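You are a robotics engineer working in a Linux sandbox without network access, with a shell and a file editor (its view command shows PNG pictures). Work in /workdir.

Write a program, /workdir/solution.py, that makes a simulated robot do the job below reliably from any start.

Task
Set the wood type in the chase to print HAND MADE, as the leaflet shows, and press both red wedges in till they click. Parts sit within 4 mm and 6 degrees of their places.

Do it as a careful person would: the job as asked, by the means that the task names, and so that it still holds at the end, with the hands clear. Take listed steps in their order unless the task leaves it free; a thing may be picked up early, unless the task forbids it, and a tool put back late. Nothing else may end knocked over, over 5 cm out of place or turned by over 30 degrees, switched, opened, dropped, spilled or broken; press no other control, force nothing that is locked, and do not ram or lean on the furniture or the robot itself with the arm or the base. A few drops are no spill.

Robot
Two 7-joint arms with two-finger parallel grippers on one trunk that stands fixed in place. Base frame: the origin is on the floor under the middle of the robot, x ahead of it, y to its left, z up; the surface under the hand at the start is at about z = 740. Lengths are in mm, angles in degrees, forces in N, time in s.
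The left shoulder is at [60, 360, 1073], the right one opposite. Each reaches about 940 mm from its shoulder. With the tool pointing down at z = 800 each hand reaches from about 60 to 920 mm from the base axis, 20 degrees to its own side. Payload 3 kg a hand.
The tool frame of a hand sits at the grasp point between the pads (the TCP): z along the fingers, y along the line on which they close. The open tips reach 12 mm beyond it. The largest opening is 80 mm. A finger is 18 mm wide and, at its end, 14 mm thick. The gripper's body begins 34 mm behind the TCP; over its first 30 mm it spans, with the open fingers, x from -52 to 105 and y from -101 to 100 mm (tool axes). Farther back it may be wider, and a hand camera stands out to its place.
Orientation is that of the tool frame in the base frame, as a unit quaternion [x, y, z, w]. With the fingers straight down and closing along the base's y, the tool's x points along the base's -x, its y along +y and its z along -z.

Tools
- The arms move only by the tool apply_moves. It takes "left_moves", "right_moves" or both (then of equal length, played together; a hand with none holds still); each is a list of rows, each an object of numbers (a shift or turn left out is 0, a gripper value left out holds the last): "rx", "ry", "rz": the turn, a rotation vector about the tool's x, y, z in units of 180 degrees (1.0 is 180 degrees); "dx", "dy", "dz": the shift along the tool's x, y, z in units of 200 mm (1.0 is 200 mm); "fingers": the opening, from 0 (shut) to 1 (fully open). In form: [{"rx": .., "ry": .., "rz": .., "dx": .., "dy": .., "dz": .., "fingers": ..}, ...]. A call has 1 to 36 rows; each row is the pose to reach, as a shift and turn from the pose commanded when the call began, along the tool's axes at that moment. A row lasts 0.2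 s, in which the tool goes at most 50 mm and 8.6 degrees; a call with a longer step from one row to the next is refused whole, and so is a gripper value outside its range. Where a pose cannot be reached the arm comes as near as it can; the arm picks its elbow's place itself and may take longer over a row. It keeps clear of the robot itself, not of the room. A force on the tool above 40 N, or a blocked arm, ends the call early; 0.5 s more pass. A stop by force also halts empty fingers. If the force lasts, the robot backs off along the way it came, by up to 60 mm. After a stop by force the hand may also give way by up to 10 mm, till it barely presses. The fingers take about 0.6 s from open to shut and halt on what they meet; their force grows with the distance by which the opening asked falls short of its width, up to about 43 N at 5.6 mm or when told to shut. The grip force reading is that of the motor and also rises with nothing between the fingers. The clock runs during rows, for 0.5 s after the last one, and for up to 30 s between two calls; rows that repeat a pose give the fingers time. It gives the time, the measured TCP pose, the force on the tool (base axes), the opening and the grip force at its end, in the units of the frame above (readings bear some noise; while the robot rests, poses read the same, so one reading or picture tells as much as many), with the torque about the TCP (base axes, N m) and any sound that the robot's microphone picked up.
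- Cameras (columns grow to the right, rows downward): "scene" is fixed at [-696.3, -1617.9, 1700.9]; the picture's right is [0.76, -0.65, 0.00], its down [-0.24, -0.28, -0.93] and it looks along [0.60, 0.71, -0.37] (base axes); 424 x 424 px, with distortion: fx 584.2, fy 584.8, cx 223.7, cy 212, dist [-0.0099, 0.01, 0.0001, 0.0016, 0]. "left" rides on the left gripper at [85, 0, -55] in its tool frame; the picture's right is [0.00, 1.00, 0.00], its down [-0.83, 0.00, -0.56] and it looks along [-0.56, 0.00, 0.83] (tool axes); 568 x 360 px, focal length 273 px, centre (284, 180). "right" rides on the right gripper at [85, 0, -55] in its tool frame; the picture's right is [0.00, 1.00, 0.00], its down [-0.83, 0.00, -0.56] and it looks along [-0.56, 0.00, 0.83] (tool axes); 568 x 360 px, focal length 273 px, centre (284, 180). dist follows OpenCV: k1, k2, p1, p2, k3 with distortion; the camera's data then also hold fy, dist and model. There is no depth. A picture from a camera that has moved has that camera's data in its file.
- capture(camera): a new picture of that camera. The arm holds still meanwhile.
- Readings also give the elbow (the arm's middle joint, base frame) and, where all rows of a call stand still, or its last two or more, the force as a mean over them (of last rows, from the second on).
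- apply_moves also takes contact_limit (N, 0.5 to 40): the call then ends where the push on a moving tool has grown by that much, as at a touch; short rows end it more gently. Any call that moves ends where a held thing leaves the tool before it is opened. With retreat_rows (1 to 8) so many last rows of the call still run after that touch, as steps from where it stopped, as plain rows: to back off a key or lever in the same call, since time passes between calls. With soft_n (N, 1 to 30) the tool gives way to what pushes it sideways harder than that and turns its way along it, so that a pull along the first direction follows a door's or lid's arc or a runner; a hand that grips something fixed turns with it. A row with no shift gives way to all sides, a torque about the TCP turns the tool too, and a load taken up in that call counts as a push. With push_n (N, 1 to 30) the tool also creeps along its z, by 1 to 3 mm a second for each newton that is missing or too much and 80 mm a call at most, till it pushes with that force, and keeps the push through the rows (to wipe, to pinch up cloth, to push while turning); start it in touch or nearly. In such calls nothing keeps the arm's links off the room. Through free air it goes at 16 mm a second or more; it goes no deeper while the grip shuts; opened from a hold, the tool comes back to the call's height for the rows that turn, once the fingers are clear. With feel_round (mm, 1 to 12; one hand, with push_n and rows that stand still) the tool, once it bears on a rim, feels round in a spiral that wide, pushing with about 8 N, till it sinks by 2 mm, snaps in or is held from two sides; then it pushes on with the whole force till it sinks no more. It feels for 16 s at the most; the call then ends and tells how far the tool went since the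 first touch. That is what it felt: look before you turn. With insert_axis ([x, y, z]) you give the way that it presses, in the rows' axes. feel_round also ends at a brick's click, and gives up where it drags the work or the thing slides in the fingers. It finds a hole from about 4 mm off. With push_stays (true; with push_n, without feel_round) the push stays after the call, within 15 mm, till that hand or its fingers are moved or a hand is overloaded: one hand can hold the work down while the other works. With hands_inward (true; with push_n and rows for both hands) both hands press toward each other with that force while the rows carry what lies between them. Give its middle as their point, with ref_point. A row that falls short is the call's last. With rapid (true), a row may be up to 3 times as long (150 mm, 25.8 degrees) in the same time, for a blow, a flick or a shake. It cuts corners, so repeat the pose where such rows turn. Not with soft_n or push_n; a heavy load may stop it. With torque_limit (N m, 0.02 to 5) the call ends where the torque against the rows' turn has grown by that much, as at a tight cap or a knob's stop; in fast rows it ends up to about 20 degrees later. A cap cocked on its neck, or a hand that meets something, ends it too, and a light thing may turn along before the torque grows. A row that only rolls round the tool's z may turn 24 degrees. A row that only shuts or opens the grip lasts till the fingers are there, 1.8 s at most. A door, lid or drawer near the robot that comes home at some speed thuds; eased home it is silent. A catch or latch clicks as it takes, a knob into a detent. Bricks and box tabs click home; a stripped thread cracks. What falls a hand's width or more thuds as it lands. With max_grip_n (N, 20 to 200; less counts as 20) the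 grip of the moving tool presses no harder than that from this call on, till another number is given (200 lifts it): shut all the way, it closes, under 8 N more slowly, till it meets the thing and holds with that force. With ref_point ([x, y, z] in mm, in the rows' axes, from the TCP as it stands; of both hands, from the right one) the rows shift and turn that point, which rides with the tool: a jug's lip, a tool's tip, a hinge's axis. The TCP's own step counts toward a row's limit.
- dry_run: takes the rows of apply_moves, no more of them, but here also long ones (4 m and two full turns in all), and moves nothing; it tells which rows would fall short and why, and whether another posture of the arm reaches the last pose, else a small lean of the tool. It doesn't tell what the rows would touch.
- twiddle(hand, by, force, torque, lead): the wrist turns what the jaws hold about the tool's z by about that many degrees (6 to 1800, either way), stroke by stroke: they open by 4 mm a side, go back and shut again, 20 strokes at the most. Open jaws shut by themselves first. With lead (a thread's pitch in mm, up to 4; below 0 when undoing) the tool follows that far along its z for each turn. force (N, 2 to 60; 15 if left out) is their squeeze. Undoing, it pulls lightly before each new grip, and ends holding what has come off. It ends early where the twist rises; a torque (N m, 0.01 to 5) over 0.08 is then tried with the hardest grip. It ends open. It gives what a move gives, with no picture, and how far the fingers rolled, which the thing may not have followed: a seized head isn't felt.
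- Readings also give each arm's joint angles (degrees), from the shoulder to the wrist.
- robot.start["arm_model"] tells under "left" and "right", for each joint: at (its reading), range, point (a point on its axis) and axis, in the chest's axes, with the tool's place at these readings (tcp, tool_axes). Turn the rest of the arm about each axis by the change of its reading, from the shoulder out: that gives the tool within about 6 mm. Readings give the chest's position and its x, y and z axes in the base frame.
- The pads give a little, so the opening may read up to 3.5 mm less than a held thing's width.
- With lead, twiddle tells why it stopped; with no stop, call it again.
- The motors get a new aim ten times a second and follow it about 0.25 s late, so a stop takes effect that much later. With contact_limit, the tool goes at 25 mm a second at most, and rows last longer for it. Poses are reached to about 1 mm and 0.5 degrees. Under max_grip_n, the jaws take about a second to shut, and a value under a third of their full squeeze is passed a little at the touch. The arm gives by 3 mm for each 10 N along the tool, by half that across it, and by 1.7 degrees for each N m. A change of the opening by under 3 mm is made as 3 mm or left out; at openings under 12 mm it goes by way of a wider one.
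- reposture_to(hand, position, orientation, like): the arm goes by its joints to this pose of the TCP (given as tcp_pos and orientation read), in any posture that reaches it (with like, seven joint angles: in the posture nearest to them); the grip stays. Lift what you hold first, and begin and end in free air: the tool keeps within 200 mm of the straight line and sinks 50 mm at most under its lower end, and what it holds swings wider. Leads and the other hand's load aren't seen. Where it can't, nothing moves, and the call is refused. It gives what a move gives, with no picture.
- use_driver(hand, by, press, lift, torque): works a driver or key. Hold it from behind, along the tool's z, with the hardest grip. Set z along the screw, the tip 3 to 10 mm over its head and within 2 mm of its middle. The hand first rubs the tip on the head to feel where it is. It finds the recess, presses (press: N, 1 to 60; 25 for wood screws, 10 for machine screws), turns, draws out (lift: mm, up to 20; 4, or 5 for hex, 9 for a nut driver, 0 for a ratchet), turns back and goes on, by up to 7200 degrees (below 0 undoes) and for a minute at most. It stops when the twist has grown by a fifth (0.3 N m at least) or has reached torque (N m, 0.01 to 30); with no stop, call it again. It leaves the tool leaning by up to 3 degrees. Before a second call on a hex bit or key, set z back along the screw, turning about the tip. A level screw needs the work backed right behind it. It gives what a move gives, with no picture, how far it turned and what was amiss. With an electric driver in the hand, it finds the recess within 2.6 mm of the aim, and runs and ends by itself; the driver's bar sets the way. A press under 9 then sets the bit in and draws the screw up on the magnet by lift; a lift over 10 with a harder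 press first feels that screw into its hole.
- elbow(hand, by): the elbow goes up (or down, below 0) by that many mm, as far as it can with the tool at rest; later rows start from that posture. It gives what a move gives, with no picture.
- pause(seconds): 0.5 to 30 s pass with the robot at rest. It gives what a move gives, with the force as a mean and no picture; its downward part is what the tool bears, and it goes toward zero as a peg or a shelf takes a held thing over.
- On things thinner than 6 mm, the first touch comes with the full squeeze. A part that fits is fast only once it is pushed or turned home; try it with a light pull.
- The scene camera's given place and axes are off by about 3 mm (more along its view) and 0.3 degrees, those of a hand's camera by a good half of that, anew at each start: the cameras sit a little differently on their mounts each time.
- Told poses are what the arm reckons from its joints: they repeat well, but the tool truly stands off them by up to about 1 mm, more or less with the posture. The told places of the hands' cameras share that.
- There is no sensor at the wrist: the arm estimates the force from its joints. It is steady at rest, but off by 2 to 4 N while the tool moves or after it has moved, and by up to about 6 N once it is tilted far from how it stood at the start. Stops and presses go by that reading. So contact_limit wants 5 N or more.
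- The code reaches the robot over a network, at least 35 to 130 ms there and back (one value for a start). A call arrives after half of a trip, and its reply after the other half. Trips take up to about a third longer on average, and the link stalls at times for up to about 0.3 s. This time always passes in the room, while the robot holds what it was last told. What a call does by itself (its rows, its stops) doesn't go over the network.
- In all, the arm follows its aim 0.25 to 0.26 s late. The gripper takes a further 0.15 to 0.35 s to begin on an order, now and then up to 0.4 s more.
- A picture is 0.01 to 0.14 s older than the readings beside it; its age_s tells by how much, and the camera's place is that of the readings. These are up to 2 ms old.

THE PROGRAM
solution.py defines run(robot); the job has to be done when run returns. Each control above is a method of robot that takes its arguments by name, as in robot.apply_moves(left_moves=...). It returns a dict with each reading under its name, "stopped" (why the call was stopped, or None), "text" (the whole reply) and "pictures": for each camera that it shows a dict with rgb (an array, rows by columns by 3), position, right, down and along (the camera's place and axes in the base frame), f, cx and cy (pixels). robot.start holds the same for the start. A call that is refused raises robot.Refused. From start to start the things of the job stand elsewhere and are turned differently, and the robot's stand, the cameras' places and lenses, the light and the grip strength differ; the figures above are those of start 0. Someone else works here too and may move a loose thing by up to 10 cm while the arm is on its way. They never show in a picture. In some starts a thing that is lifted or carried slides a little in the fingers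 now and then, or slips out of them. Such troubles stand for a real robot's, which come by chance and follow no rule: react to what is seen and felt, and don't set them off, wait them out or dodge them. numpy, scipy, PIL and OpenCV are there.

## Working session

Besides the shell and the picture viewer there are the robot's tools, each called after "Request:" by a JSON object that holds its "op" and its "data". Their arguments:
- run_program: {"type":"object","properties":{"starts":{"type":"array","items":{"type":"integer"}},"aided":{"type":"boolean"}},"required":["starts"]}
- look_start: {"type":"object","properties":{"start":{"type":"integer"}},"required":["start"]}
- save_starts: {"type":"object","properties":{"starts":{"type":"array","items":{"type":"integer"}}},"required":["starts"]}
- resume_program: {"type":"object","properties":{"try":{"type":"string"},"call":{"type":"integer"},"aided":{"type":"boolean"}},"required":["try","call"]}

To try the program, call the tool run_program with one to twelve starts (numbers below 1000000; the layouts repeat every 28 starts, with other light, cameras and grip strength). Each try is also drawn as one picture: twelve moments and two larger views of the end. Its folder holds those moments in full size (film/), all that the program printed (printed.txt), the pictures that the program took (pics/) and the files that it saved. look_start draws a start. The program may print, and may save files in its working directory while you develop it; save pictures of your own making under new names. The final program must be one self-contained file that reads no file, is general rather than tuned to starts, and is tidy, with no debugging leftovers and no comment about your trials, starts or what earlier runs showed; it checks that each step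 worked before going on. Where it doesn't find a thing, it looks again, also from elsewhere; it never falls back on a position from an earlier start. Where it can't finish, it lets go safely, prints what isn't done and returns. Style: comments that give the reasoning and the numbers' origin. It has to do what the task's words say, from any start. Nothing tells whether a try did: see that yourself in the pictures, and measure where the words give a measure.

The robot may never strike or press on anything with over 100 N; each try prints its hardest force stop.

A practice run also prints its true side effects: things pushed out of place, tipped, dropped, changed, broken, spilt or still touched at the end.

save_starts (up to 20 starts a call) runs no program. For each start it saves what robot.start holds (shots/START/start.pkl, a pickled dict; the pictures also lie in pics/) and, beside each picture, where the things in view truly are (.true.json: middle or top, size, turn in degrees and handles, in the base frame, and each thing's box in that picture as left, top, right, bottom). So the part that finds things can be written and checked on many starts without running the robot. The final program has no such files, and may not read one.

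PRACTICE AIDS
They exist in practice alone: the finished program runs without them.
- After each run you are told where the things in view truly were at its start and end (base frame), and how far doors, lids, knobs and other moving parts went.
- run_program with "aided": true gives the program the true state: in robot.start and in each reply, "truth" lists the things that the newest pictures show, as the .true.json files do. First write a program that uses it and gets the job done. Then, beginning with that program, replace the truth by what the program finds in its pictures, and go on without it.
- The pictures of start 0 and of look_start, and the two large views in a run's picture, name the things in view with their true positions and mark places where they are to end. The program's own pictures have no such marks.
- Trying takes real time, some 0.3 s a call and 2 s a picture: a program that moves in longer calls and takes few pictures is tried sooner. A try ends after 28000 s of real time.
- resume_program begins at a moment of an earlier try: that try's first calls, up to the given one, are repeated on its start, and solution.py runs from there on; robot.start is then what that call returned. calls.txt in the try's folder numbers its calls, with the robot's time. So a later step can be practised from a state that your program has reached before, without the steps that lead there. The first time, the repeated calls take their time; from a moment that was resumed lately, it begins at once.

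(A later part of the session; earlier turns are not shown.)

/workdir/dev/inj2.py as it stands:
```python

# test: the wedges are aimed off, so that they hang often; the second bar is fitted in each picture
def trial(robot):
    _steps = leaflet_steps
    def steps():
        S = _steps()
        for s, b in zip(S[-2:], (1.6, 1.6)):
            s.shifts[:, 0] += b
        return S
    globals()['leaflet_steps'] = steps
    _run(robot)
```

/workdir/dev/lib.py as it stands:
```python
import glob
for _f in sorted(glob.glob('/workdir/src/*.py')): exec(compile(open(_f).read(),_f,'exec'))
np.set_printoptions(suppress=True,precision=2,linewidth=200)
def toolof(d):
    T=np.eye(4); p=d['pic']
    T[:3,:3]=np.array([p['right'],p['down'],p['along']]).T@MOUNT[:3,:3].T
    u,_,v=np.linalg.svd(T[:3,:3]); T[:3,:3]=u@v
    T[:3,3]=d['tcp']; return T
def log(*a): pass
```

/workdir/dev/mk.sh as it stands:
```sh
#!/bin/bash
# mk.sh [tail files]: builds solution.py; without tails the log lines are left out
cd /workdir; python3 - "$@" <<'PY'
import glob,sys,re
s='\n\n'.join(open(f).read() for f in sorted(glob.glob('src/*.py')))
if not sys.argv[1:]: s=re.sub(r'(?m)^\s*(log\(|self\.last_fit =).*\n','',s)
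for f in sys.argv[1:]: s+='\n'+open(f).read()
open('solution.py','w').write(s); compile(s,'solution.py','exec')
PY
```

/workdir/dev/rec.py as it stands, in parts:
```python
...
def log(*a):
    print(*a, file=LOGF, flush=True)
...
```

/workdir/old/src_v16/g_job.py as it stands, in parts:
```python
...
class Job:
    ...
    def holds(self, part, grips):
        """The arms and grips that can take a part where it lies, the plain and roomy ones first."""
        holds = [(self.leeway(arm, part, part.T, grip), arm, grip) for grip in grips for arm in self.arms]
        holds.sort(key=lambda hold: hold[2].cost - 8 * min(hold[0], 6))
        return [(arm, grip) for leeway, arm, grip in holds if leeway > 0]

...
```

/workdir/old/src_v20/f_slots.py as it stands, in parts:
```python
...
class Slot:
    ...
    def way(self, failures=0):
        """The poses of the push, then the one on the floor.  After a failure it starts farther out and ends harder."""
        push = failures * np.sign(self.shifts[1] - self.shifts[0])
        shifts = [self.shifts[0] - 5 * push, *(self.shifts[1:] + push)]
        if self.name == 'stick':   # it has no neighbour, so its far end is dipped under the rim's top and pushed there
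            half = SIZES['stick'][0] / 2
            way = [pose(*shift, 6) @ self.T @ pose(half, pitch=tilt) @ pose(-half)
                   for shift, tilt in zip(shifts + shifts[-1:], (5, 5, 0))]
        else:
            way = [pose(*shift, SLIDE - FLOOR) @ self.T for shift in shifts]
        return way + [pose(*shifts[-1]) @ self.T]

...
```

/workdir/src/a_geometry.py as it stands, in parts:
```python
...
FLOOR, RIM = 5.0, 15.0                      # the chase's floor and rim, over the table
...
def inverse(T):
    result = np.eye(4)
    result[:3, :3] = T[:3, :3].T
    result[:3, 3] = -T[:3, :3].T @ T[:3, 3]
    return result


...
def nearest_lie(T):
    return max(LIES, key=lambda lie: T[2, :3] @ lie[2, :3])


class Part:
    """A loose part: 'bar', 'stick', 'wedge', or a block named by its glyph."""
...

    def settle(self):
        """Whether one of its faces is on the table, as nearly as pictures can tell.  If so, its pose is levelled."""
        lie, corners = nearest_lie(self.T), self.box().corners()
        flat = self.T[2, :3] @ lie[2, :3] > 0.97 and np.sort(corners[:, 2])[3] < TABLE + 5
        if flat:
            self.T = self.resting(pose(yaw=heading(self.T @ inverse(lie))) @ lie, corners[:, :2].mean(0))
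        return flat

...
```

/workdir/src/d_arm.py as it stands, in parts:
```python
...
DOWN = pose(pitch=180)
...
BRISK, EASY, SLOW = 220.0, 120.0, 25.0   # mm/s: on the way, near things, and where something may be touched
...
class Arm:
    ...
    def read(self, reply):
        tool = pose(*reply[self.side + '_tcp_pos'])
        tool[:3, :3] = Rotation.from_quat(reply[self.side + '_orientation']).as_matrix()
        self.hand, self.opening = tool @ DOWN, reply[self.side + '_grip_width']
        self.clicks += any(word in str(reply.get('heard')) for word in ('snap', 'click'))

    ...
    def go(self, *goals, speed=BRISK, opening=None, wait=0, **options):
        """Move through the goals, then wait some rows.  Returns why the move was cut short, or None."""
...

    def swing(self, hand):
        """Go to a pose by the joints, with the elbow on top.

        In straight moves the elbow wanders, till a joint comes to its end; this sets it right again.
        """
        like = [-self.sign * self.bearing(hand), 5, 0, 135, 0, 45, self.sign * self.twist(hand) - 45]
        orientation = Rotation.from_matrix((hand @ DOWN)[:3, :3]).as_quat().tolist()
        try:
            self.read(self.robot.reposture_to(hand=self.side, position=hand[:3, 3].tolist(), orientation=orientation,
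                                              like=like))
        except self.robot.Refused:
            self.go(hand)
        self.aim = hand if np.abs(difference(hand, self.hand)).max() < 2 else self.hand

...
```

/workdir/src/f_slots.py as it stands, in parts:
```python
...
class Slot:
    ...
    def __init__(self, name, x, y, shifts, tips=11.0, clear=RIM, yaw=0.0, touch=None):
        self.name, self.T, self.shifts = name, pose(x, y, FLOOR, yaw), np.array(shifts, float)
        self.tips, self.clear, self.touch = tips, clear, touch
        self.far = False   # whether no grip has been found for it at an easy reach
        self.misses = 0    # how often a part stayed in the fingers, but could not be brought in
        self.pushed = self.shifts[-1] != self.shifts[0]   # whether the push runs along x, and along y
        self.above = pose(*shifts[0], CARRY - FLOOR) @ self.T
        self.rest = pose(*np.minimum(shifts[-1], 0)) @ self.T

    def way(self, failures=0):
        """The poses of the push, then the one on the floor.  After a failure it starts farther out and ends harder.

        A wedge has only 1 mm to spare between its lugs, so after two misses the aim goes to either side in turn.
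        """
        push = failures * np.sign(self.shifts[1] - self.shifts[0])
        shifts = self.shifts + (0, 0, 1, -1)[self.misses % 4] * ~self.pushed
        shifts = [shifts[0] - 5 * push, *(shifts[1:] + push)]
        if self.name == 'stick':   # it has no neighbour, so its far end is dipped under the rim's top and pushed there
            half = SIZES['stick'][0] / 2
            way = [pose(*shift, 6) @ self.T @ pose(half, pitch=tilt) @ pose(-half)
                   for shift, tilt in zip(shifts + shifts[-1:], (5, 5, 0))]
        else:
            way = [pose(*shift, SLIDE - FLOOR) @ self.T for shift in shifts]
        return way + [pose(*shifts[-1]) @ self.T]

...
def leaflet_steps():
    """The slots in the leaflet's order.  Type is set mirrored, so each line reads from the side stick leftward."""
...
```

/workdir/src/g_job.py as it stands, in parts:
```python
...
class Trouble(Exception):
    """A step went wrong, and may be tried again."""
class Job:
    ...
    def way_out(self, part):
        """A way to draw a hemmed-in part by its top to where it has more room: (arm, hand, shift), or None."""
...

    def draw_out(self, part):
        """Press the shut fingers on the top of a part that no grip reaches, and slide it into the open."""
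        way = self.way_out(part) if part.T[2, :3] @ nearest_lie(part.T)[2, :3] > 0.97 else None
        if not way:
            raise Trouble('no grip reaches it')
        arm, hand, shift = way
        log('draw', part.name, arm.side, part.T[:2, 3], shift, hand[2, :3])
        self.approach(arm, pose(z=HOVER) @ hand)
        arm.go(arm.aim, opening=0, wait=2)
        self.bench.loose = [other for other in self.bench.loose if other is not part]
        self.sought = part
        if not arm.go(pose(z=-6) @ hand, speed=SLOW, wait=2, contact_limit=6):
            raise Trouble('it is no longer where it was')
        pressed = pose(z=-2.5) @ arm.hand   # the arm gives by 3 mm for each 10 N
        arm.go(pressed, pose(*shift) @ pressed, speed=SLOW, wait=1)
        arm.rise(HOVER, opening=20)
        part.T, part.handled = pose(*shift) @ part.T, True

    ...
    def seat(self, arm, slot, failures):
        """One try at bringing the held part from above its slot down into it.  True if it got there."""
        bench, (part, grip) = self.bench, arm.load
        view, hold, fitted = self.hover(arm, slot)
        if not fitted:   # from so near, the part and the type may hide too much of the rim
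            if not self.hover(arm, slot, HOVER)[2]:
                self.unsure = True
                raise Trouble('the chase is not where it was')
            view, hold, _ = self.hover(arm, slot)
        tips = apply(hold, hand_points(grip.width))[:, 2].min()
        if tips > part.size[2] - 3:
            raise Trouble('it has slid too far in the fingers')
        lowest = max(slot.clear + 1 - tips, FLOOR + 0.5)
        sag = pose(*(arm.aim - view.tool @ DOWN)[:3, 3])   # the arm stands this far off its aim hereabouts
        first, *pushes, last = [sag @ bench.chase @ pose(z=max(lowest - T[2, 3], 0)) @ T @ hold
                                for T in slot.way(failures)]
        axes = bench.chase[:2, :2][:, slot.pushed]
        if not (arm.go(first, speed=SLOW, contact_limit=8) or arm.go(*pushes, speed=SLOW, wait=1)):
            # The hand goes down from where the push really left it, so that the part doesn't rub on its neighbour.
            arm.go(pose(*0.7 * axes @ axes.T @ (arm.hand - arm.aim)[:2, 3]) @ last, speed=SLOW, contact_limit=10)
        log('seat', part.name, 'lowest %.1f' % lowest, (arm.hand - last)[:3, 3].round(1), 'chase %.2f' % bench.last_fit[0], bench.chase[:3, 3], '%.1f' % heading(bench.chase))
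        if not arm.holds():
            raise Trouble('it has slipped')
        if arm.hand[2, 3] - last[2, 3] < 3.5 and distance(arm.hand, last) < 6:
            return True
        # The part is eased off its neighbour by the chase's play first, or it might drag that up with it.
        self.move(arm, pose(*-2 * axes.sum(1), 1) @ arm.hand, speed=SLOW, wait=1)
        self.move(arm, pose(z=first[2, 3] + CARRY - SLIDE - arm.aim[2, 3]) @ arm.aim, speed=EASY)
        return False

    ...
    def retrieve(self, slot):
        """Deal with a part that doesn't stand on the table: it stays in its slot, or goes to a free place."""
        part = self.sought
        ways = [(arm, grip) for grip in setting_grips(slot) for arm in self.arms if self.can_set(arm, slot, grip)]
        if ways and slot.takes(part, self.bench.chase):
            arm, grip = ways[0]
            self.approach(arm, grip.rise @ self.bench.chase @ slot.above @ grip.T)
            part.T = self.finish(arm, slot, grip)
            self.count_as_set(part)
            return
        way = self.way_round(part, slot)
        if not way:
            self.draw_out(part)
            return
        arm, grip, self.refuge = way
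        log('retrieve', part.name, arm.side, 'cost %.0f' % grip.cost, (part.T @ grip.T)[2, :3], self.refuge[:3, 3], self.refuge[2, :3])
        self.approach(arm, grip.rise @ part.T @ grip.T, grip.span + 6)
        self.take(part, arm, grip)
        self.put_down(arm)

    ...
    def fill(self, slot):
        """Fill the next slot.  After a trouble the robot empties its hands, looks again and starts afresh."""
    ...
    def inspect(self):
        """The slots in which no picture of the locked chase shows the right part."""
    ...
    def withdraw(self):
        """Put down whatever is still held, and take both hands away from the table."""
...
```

```bash
cd /workdir; python3 - <<'E'
def sub(p,a,b):
    s=open(p).read(); assert s.count(a)==1,(p,a); open(p,'w').write(s.replace(a,b))
g='src/g_job.py'
sub(g,'''@ last, speed=SLOW, contact_limit=10)
''','''@ last, speed=SLOW, contact_limit=10)
            if part.kind == 'wedge' and arm.holds() and 3.5 <= arm.hand[2, 3] - last[2, 3] < RIM - FLOOR + 1:
                # It has only 1 mm to spare between the lugs, and stands on one of them.
                arm.go(arm.aim, wait=2, push_n=10, feel_round=3, insert_axis=(-(arm.aim @ DOWN)[2, :3]).tolist())
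                arm.aim = arm.hand
                log('felt', (inverse(bench.chase)[:3, :3] @ (arm.hand - last)[:3, 3]).round(1))
''')
E
sed -i 's/(1.6, 1.6)/(1.6, -2.2)/' dev/inj2.py; dev/mk.sh dev/rec.py dev/inj2.py
```

```text
(no output)
```

Request:
{"op": "run_program", "data": {"starts": [42364,486915]}}

```text
start 42364: the program ran to its end; ended at 528 s after 340 calls; force stops 0; side effects: none; picture: runs/032_start42364/film.png
truly, at the start (base frame, mm): iron chase middle [589.0, -19.0, 747.0], turned -94.0 degrees; letter h block middle [372.0, 278.0, 752.0], turned 81.0 degrees; letter a block middle [421.0, -34.0, 752.0], turned -63.0 degrees; letter n block middle [658.0, 213.0, 752.0], turned 98.0 degrees; letter d block middle [771.0, -185.0, 752.0], turned 94.0 degrees; leaf block middle [713.0, 91.0, 752.0], turned 170.0 degrees; leaf block middle [432.0, -203.0, 752.0], turned -156.0 degrees; letter m block middle [713.0, -302.0, 752.0], turned 81.0 degrees; letter a block middle [544.0, 154.0, 752.0], turned 155.0 degrees; letter d block middle [771.0, 27.0, 752.0], turned 156.0 degrees; letter e block middle [735.0, 228.0, 752.0], turned -137.0 degrees; spacing bar middle [492.0, 423.0, 749.0], turned -17.0 degrees; spacing bar middle [624.0, 343.0, 749.0], turned 16.0 degrees; side stick middle [631.0, -209.0, 749.0], turned -171.0 degrees; locking wedge middle [780.0, -248.0, 750.0], turned -60.0 degrees; locking wedge middle [489.0, -235.0, 750.0], turned -162.0 degrees
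truly, at the end (base frame, mm): iron chase middle [589.0, -20.0, 747.0], turned -93.0 degrees; letter h block middle [632.0, -70.0, 757.0], turned 87.0 degrees; letter a block middle [634.0, -42.0, 757.0], turned -93.0 degrees; letter n block middle [635.0, -14.0, 757.0], turned 87.0 degrees; letter d block middle [581.0, 17.0, 757.0], turned -93.0 degrees; leaf block middle [638.0, 42.0, 757.0], turned -93.0 degrees; leaf block middle [576.0, -66.0, 757.0], turned -93.0 degrees; letter m block middle [578.0, -38.0, 757.0], turned -93.0 degrees; letter a block middle [579.0, -11.0, 757.0], turned -93.0 degrees; letter d block middle [637.0, 14.0, 757.0], turned -93.0 degrees; letter e block middle [583.0, 45.0, 757.0], turned -93.0 degrees; spacing bar middle [551.0, -9.0, 754.0], turned -93.0 degrees; spacing bar middle [607.0, -12.0, 754.0], turned -93.0 degrees; side stick middle [585.0, -91.0, 754.0], turned 177.0 degrees; locking wedge middle [531.0, -48.0, 756.0], turned -94.0 degrees; locking wedge middle [535.0, 32.0, 756.0], turned -93.0 degrees
Trouble with the D: stopped in row 4 (left hand): the held thing left the tool; the commanded pose is now the measured one
Both wedges have clicked. All is in place.

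start 486915: the program ran to its end; ended at 528 s after 331 calls; force stops 0; side effects: none; picture: runs/032_start486915/film.png
truly, at the start (base frame, mm): iron chase middle [687.0, -27.0, 747.0], turned 89.0 degrees; letter h block middle [660.0, 172.0, 752.0], turned -60.0 degrees; letter a block middle [709.0, -204.0, 752.0], turned 115.0 degrees; letter n block middle [540.0, -6.0, 752.0], turned 47.0 degrees; letter d block middle [495.0, -183.0, 752.0], turned 9.0 degrees; leaf block middle [658.0, 229.0, 752.0], turned 89.0 degrees; leaf block middle [567.0, 162.0, 752.0], turned -154.0 degrees; letter m block middle [848.0, 68.0, 752.0], turned 37.0 degrees; letter a block middle [452.0, 276.0, 752.0], turned -38.0 degrees; letter d block middle [830.0, -268.0, 752.0], turned -149.0 degrees; letter e block middle [789.0, 125.0, 752.0], turned -169.0 degrees; spacing bar middle [887.0, 416.0, 749.0], turned -18.0 degrees; spacing bar middle [700.0, 355.0, 749.0], turned -112.0 degrees; side stick middle [837.0, -84.0, 749.0], turned 54.0 degrees; locking wedge middle [745.0, -292.0, 750.0], turned 161.0 degrees; locking wedge middle [553.0, -112.0, 750.0], turned 4.0 degrees
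truly, at the end (base frame, mm): iron chase middle [686.0, -26.0, 747.0], turned 90.0 degrees; letter h block middle [641.0, 22.0, 757.0], turned -90.0 degrees; letter a block middle [640.0, -6.0, 757.0], turned 90.0 degrees; letter n block middle [640.0, -34.0, 757.0], turned 90.0 degrees; letter d block middle [640.0, -62.0, 757.0], turned 90.0 degrees; leaf block middle [697.0, 21.0, 757.0], turned 90.0 degrees; leaf block middle [640.0, -90.0, 757.0], turned 89.0 degrees; letter m block middle [697.0, -7.0, 757.0], turned 90.0 degrees; letter a block middle [696.0, -35.0, 757.0], turned 90.0 degrees; letter d block middle [696.0, -63.0, 757.0], turned 90.0 degrees; letter e block middle [696.0, -91.0, 757.0], turned 89.0 degrees; spacing bar middle [724.0, -35.0, 754.0], turned -91.0 degrees; spacing bar middle [668.0, -35.0, 754.0], turned -91.0 degrees; side stick middle [686.0, 45.0, 754.0], turned 0.0 degrees; locking wedge middle [743.0, 5.0, 756.0], turned -90.0 degrees; locking wedge middle [743.0, -75.0, 756.0], turned 90.0 degrees
Both wedges have clicked. All is in place.
```

```bash
cd /workdir; for d in runs/032_*; do grep -B2 -A4 "^felt" $d/log.txt | grep -v "^seat" | sed 's/ j \[[^]]*\]//' | cut -c1-210 | head -14; done
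```

```text
   #312 t479 r n3 [532.4, 31.6, 779.1] F [-1.0, -0.2, 1.9] w 29.2 stopped in row 3 (right hand): the force on the tool changed by as much as was asked; the  
   #313 t485 r n3 [531.3, 34.1, 770.5] F [-0.4, -1.8, 0.5] w 29.2 stopped in row 3 (right hand): it sank and bears again, or is held from two sides; the com {'the right tool went since the first touch': [-0.9, 
felt [-2.  -0.6 -0.1]
   #314 t487 r n6 [531.6, 33.7, 768.8] F [-8.1, -8.4, 21.5] w 29.2  {'heard': 'snap'}
   #315 t489 r n3 [531.7, 33.7, 768.8] F [-0.8, -1.6, -0.6] w 35.1  
   #316 t491 r n3 [531.4, 34.6, 828.4] F [0.4, -1.2, -0.7] w 35.1  
--
   #331 t511 r n3 [527.2, -44.3, 779.7] F [-0.8, -0.4, -0.2] w 29.2 stopped in row 2 (right hand): the force on the tool changed by as much as was asked; the  
   #332 t517 r n3 [527.2, -47.3, 770.6] F [0.1, -0.2, 1.5] w 29.2 stopped in row 3 (right hand): it sank and bears again, or is held from two sides; the com {'the right tool went since the first touch': [0.1, -
felt [2.6 0.5 1.3]
   #333 t519 r n6 [527.2, -47.0, 769.3] F [-7.2, -5.0, 21.7] w 29.2  {'heard': 'snap'}
   #334 t521 r n3 [527.1, -46.8, 769.4] F [1.1, 0.7, 0.1] w 35.1  
   #335 t522 r n3 [527.2, -47.4, 829.9] F [-0.4, 1.4, -1.1] w 35.1  
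   #301 t472 r n3 [746.2, -74.5, 779.5] F [-0.9, -0.6, -0.3] w 29.1 stopped in row 3 (right hand): the force on the tool changed by as much as was asked; the  
   #302 t475 r n3 [745.4, -75.9, 770.5] F [-1.8, -1.1, 1.6] w 29.1 stopped in row 3 (right hand): it sank and bears again, or is held from two sides; the com {'the right tool went since the first touch': [-1.6,
felt [-0.8  0.6  0.5]
   #303 t477 r n6 [746.1, -76.0, 769.0] F [-12.1, -5.4, 20.0] w 29.1  {'heard': 'snap'}
   #304 t480 r n3 [745.9, -76.1, 768.9] F [-1.4, 0.5, -0.5] w 35.3  
   #305 t481 r n3 [745.2, -75.9, 827.5] F [-1.3, -0.5, -1.3] w 35.3  
--
   #320 t504 r n3 [747.5, 1.5, 779.4] F [-0.9, 0.1, 0.4] w 29.1 stopped in row 3 (right hand): the force on the tool changed by as much as was asked; the  
   #321 t508 r n3 [746.9, 4.4, 770.6] F [-1.5, -0.9, 0.8] w 29.1 stopped in row 3 (right hand): it sank and bears again, or is held from two sides; the com {'the right tool went since the first touch': [-0.9, 2
felt [ 2.7  0.2 -0.1]
   #322 t510 r n6 [747.2, 4.3, 768.9] F [-12.4, -6.3, 20.5] w 29.1  {'heard': 'snap'}
   #323 t512 r n3 [747.3, 3.9, 769.1] F [0.9, -1.2, -0.9] w 35.0  
   #324 t514 r n3 [746.7, 4.4, 827.2] F [-0.9, -0.7, 0.5] w 35.3  
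```

```bash
cd /workdir; python3 - <<'E'
def sub(p,a,b):
    s=open(p).read(); assert s.count(a)==1,(p,a); open(p,'w').write(s.replace(a,b))
sub('src/f_slots.py','''        """The poses of the push, then the one on the floor.  After a failure it starts farther out and ends harder.

        A wedge has only 1 mm to spare between its lugs, so after two misses the aim goes to either side in turn.
        """
        push = failures * np.sign(self.shifts[1] - self.shifts[0])
        shifts = self.shifts + (0, 0, 1, -1)[self.misses % 4] * ~self.pushed
        shifts = [shifts[0] - 5 * push, *(shifts[1:] + push)]
''','''        """The poses of the push, then the one on the floor.  After a failure it starts farther out and ends harder."""
        push = failures * self.pushed
        shifts = [self.shifts[0] - 5 * push, *(self.shifts[1:] + push)]
''')
sub('src/f_slots.py',"self.pushed = self.shifts[-1] != self.shifts[0]   # whether the push runs along x, and along y",
 "self.pushed = self.shifts[1] > self.shifts[0]   # whether the push runs along x, and along y")
g='src/g_job.py'
sub(g,'''                # It has only 1 mm to spare between the lugs, and stands on one of them.
                arm.go(arm.aim, wait=2, push_n=10, feel_round=3, insert_axis=(-(arm.aim @ DOWN)[2, :3]).tolist())
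                arm.aim = arm.hand
''','''                arm.feel_way_down()   # it has only 1 mm to spare between the lugs, and stands on one of them
''')
sub('src/d_arm.py','''    def swing(self, hand):''','''    def feel_way_down(self):
        """Press the held part down lightly, and feel round within 3 mm till it sinks."""
        self.go(self.aim, wait=2, push_n=10, feel_round=3, insert_axis=(-(self.aim @ DOWN)[2, :3]).tolist())
        self.aim = self.hand

    def swing(self, hand):''')
sub(g,'''            self.unsure = True
            self.draw_out(next((part for part in parts if self.way_out(part)), parts[0]))
            return
''','''            self.draw_out(parts)
            return
''')
sub(g,'''    def draw_out(self, part):
        """Press the shut fingers on the top of a part that no grip reaches, and slide it into the open."""
        way = self.way_out(part) if part.T[2, :3] @ nearest_lie(part.T)[2, :3] > 0.97 else None
        if not way:
            raise Trouble('no grip reaches it')
        arm, hand, shift = way
''','''    def draw_out(self, parts):
        """No grip reaches these parts; press the shut fingers on the top of one, and slide it into the open."""
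        part, way = next(((part, way) for part in parts if part.level() and (way := self.way_out(part))), (None, None))
        if not way:
            self.unsure = True
            raise Trouble('no grip reaches it')
        arm, hand, shift = way
''')
sub(g,"            self.draw_out(part)\n","            self.draw_out([part])\n")
sub('src/a_geometry.py','''    def settle(self):''','''    def level(self):
        """Whether one of its faces is level, as nearly as pictures can tell (14 degrees)."""
        return self.T[2, :3] @ nearest_lie(self.T)[2, :3] > 0.97

    def settle(self):''')
sub('src/a_geometry.py','''"""Whether one of its faces is on the table, as nearly as pictures can tell.  If so, its pose is levelled."""''','''"""Whether one of its faces is on the table.  If so, its pose is levelled."""''')
sub('src/a_geometry.py',"flat = self.T[2, :3] @ lie[2, :3] > 0.97 and","flat = self.level() and")
E
python3 - <<'E'
import sys; sys.path.insert(0,'/workdir/dev')
from lib import *
print([(s.name,s.pushed.tolist(),np.sign(s.shifts[1]-s.shifts[0]).tolist()) for s in leaflet_steps()][::3])
E
cat > dev/inj4.py <<'E'

# test: carry on after the stick has been set
def trial(robot):
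    st = dict(robot.start); st['pictures'] = {}
    for side in ('left', 'right'):
        o = robot.capture(camera=side); pics = {**st['pictures'], side: o['pictures'][side]}; st.update(o); st['pictures'] = pics
    robot.start = st
    job = Job(robot); s = job.slots[0]; job.bench.set.append(Part(s.name, s.rest))
    try:
        for slot in job.slots[1:]: job.fill(slot)
        print([s.name for s in job.inspect()])
    finally: job.withdraw()
E
dev/mk.sh dev/rec.py dev/inj4.py; sed -n 69,71p runs/030_start122312/calls.txt; awk 'length>120' src/*.py | grep -v "log("
```

```text
[('stick', [False, True], [0.0, 1.0]), ('N', [True, False], [1.0, 0.0]), ('bar', [True, False], [1.0, 0.0]), ('A', [True, False], [1.0, 0.0]), ('bar', [True, True], [1.0, 1.0])]
69 137.1 s apply_moves
70 139.3 s reposture_to
71 141.1 s apply_moves
```

Request:
{"op": "resume_program", "data": {"try": "030_start122312", "call": 70}}

```text
start 122312: the program ran to its end; ended at 796 s after 387 calls; force stops 0; side effects: none; picture: runs/033_start122312/film.png
truly, at the start (base frame, mm): iron chase middle [633.0, -50.0, 747.0], turned -90.0 degrees; letter h block middle [802.0, 99.0, 752.0], turned 73.0 degrees; letter a block middle [769.0, -89.0, 752.0], turned 88.0 degrees; letter n block middle [605.0, 112.0, 752.0], turned -50.0 degrees; letter d block middle [834.0, -446.0, 752.0], turned -34.0 degrees; leaf block middle [835.0, 164.0, 752.0], turned -113.0 degrees; leaf block middle [891.0, -306.0, 752.0], turned -169.0 degrees; letter m block middle [616.0, -419.0, 752.0], turned -28.0 degrees; letter a block middle [515.0, 279.0, 752.0], turned -127.0 degrees; letter d block middle [839.0, 2.0, 752.0], turned 76.0 degrees; letter e block middle [766.0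, 40.0, 752.0], turned -177.0 degrees; spacing bar middle [672.0, 228.0, 749.0], turned 21.0 degrees; spacing bar middle [763.0, 381.0, 749.0], turned -46.0 degrees; side stick middle [556.0, -249.0, 749.0], turned 142.0 degrees; locking wedge middle [655.0, -209.0, 750.0], turned 157.0 degrees; locking wedge middle [806.0, -198.0, 750.0], turned 109.0 degrees
truly, at the end (base frame, mm): iron chase middle [633.0, -50.0, 747.0], turned -90.0 degrees; letter h block middle [679.0, -98.0, 757.0], turned 90.0 degrees; letter a block middle [623.0, -42.0, 757.0], turned -90.0 degrees; letter n block middle [679.0, -42.0, 757.0], turned -90.0 degrees; letter d block middle [679.0, -14.0, 757.0], turned -90.0 degrees; leaf block middle [623.0, -98.0, 757.0], turned -90.0 degrees; leaf block middle [680.0, 14.0, 757.0], turned -90.0 degrees; letter m block middle [623.0, -70.0, 757.0], turned -90.0 degrees; letter a block middle [679.0, -70.0, 757.0], turned -90.0 degrees; letter d block middle [623.0, -14.0, 757.0], turned -90.0 degrees; letter e block middle [624.0, 14.0, 757.0], turned -90.0 degrees; spacing bar middle [651.0, -42.0, 754.0], turned -90.0 degrees; spacing bar middle [595.0, -41.0, 754.0], turned -90.0 degrees; side stick middle [633.0, -121.0, 754.0], turned 180.0 degrees; locking wedge middle [577.0, -1.0, 756.0], turned 90.0 degrees; locking wedge middle [576.0, -81.0, 756.0], turned 89.0 degrees
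Trouble with the H: no grip reaches it with ease
[]
```

```bash
cd /workdir; grep -E "^(draw|seek|stray|== H|felt)" runs/033_*/log.txt; dev/mk.sh; cp -r src old/src_v22; md5sum solution.py; awk 'length>120' solution.py; grep -n "log(" solution.py | grep -v "np.log"; python3 -m pyflakes solution.py 2>/dev/null; sed -n '/def way_out(/,/def choose(/p;/def draw_out(/,/def measure_hold/p;/    def fetch(/,/def fill/p' solution.py; python3 -c "
import random
r=random.Random(77); L=[28*r.randrange(100,35000)+k for k in range(28)]; r.shuffle(L); print(L)"
```

```text
draw H left [852.42  43.94] [-31.82  31.82   0.  ] [ 0.5  -0.    0.87]
seek [('H', [828.0, 70.0])]
stray H 0.68 [827.1   70.81 750.62] [-0.   -0.03  1.  ]
== H left [827.14  70.79] cost 20 [730. 180.]
== H left [730.29 180.1 ] cost 15 None
bacc94c1aa28330d182f67e7fd224ddf  solution.py
    def way_out(self, part):
        """A way to draw a hemmed-in part by its top to where it has more room: (arm, hand, shift), or None."""
        def room(points, shift, shares=np.linspace(0, 1, 11)):
            return min(self.bench.room(points + share * shift, but=part) for share in shares)

        def merit(shift):   # near the middle of the table, neither the leaflet nor the arms' reach rules out a grip
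            return min(room(body, shift, [1]), 25) - distance(pose(*top + shift), pose(550)) / 4

        corners, body = part.box().corners(), apply(part.T @ pose(z=part.size[2] / 2), surface(part)[0])
        top, least = np.r_[corners[:, :2].mean(0), corners[:, 2].max()], min(room(body, 0, [0]), 3) - 1
        shifts = [apply(pose(yaw=yaw), (length, 0, 0)) for yaw in range(0, 360, 15) for length in (15, 30, 45, 60)]
        shifts = sorted((shift for shift in shifts if room(body, shift) > least), key=merit, reverse=True)
        for shift, pitch, yaw in itertools.product(shifts[:6], sorted(range(-40, 41, 10), key=abs), range(0, 360, 15)):
            turn = pose(yaw=heading(part.T) + yaw, pitch=pitch)
            # The fingers press a little behind the middle, so that the part slides rather than tips.
            behind = 3 * shift / np.linalg.norm(shift)
            hand = pose(*top - behind) @ turn @ pose(-PAD_HALF * np.sign(pitch), 0, TIP)
            arms = [arm for arm in self.arms if all(arm.reaches(pose(*step) @ hand, 5)
                                                    for step in ((0, 0, 0), (0, 0, HOVER), shift))]
            points = apply(hand, hand_points(0))
            if arms and points[:, 2].min() > TABLE + 6 and room(points, shift) > 2.5:
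                return min(arms, key=lambda arm: arm.stretch(hand)), hand, shift
        return None

    def choose(self, slot, parts):
    def draw_out(self, parts):
        """No grip reaches these parts; press the shut fingers on the top of one, and slide it into the open."""
        part, way = next(((part, way) for part in parts if part.level() and (way := self.way_out(part))), (None, None))
        if not way:
            self.unsure = True
            raise Trouble('no grip reaches it')
        arm, hand, shift = way
        self.approach(arm, pose(z=HOVER) @ hand)
        arm.go(arm.aim, opening=0, wait=2)
        self.bench.loose = [other for other in self.bench.loose if other is not part]
        self.sought = part
        if not arm.go(pose(z=-6) @ hand, speed=SLOW, wait=2, contact_limit=6):
            raise Trouble('it is no longer where it was')
        pressed = pose(z=-2.5) @ arm.hand   # the arm gives by 3 mm for each 10 N
        arm.go(pressed, pose(*shift) @ pressed, speed=SLOW, wait=1)
        arm.rise(HOVER, opening=20)
        part.T, part.handled = pose(*shift) @ part.T, True

    def measure_hold(self, arm):
    def fetch(self, slot):
        """Take a part to its slot, or else to a place from which it can go there."""
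        parts = sorted((part for part in self.bench.loose if part.name == slot.name),
                       key=lambda part: distance(part.T, self.bench.chase))
        if not parts:   # it may have fallen into the chase unnoticed
            self.sought = Part(slot.name, self.bench.chase)
            raise Trouble('it is not to be seen')
        way = self.choose(slot, parts)
        if not way and not slot.far:
            self.unsure = slot.far = True
            raise Trouble('no grip reaches it with ease')
        if not way:
            self.draw_out(parts)
            return
        part, arm, grip, place = way
        part = self.sight(part, arm, grip)
        if part:
            self.refuge = part.T if place is None else place
            self.take(part, arm, grip)
            if place is None:
                self.put_in(arm, slot)
            else:
                self.put_down(arm)

    def fill(self, slot):
[353712, 213925, 319663, 466536, 357172, 611092, 715810, 7263, 439188, 516500, 876687, 269733, 592725, 600825, 54837, 921434, 480560, 444083, 864637, 162787, 338371, 915082, 933733, 218058, 416779, 378950, 364870, 539202]
```

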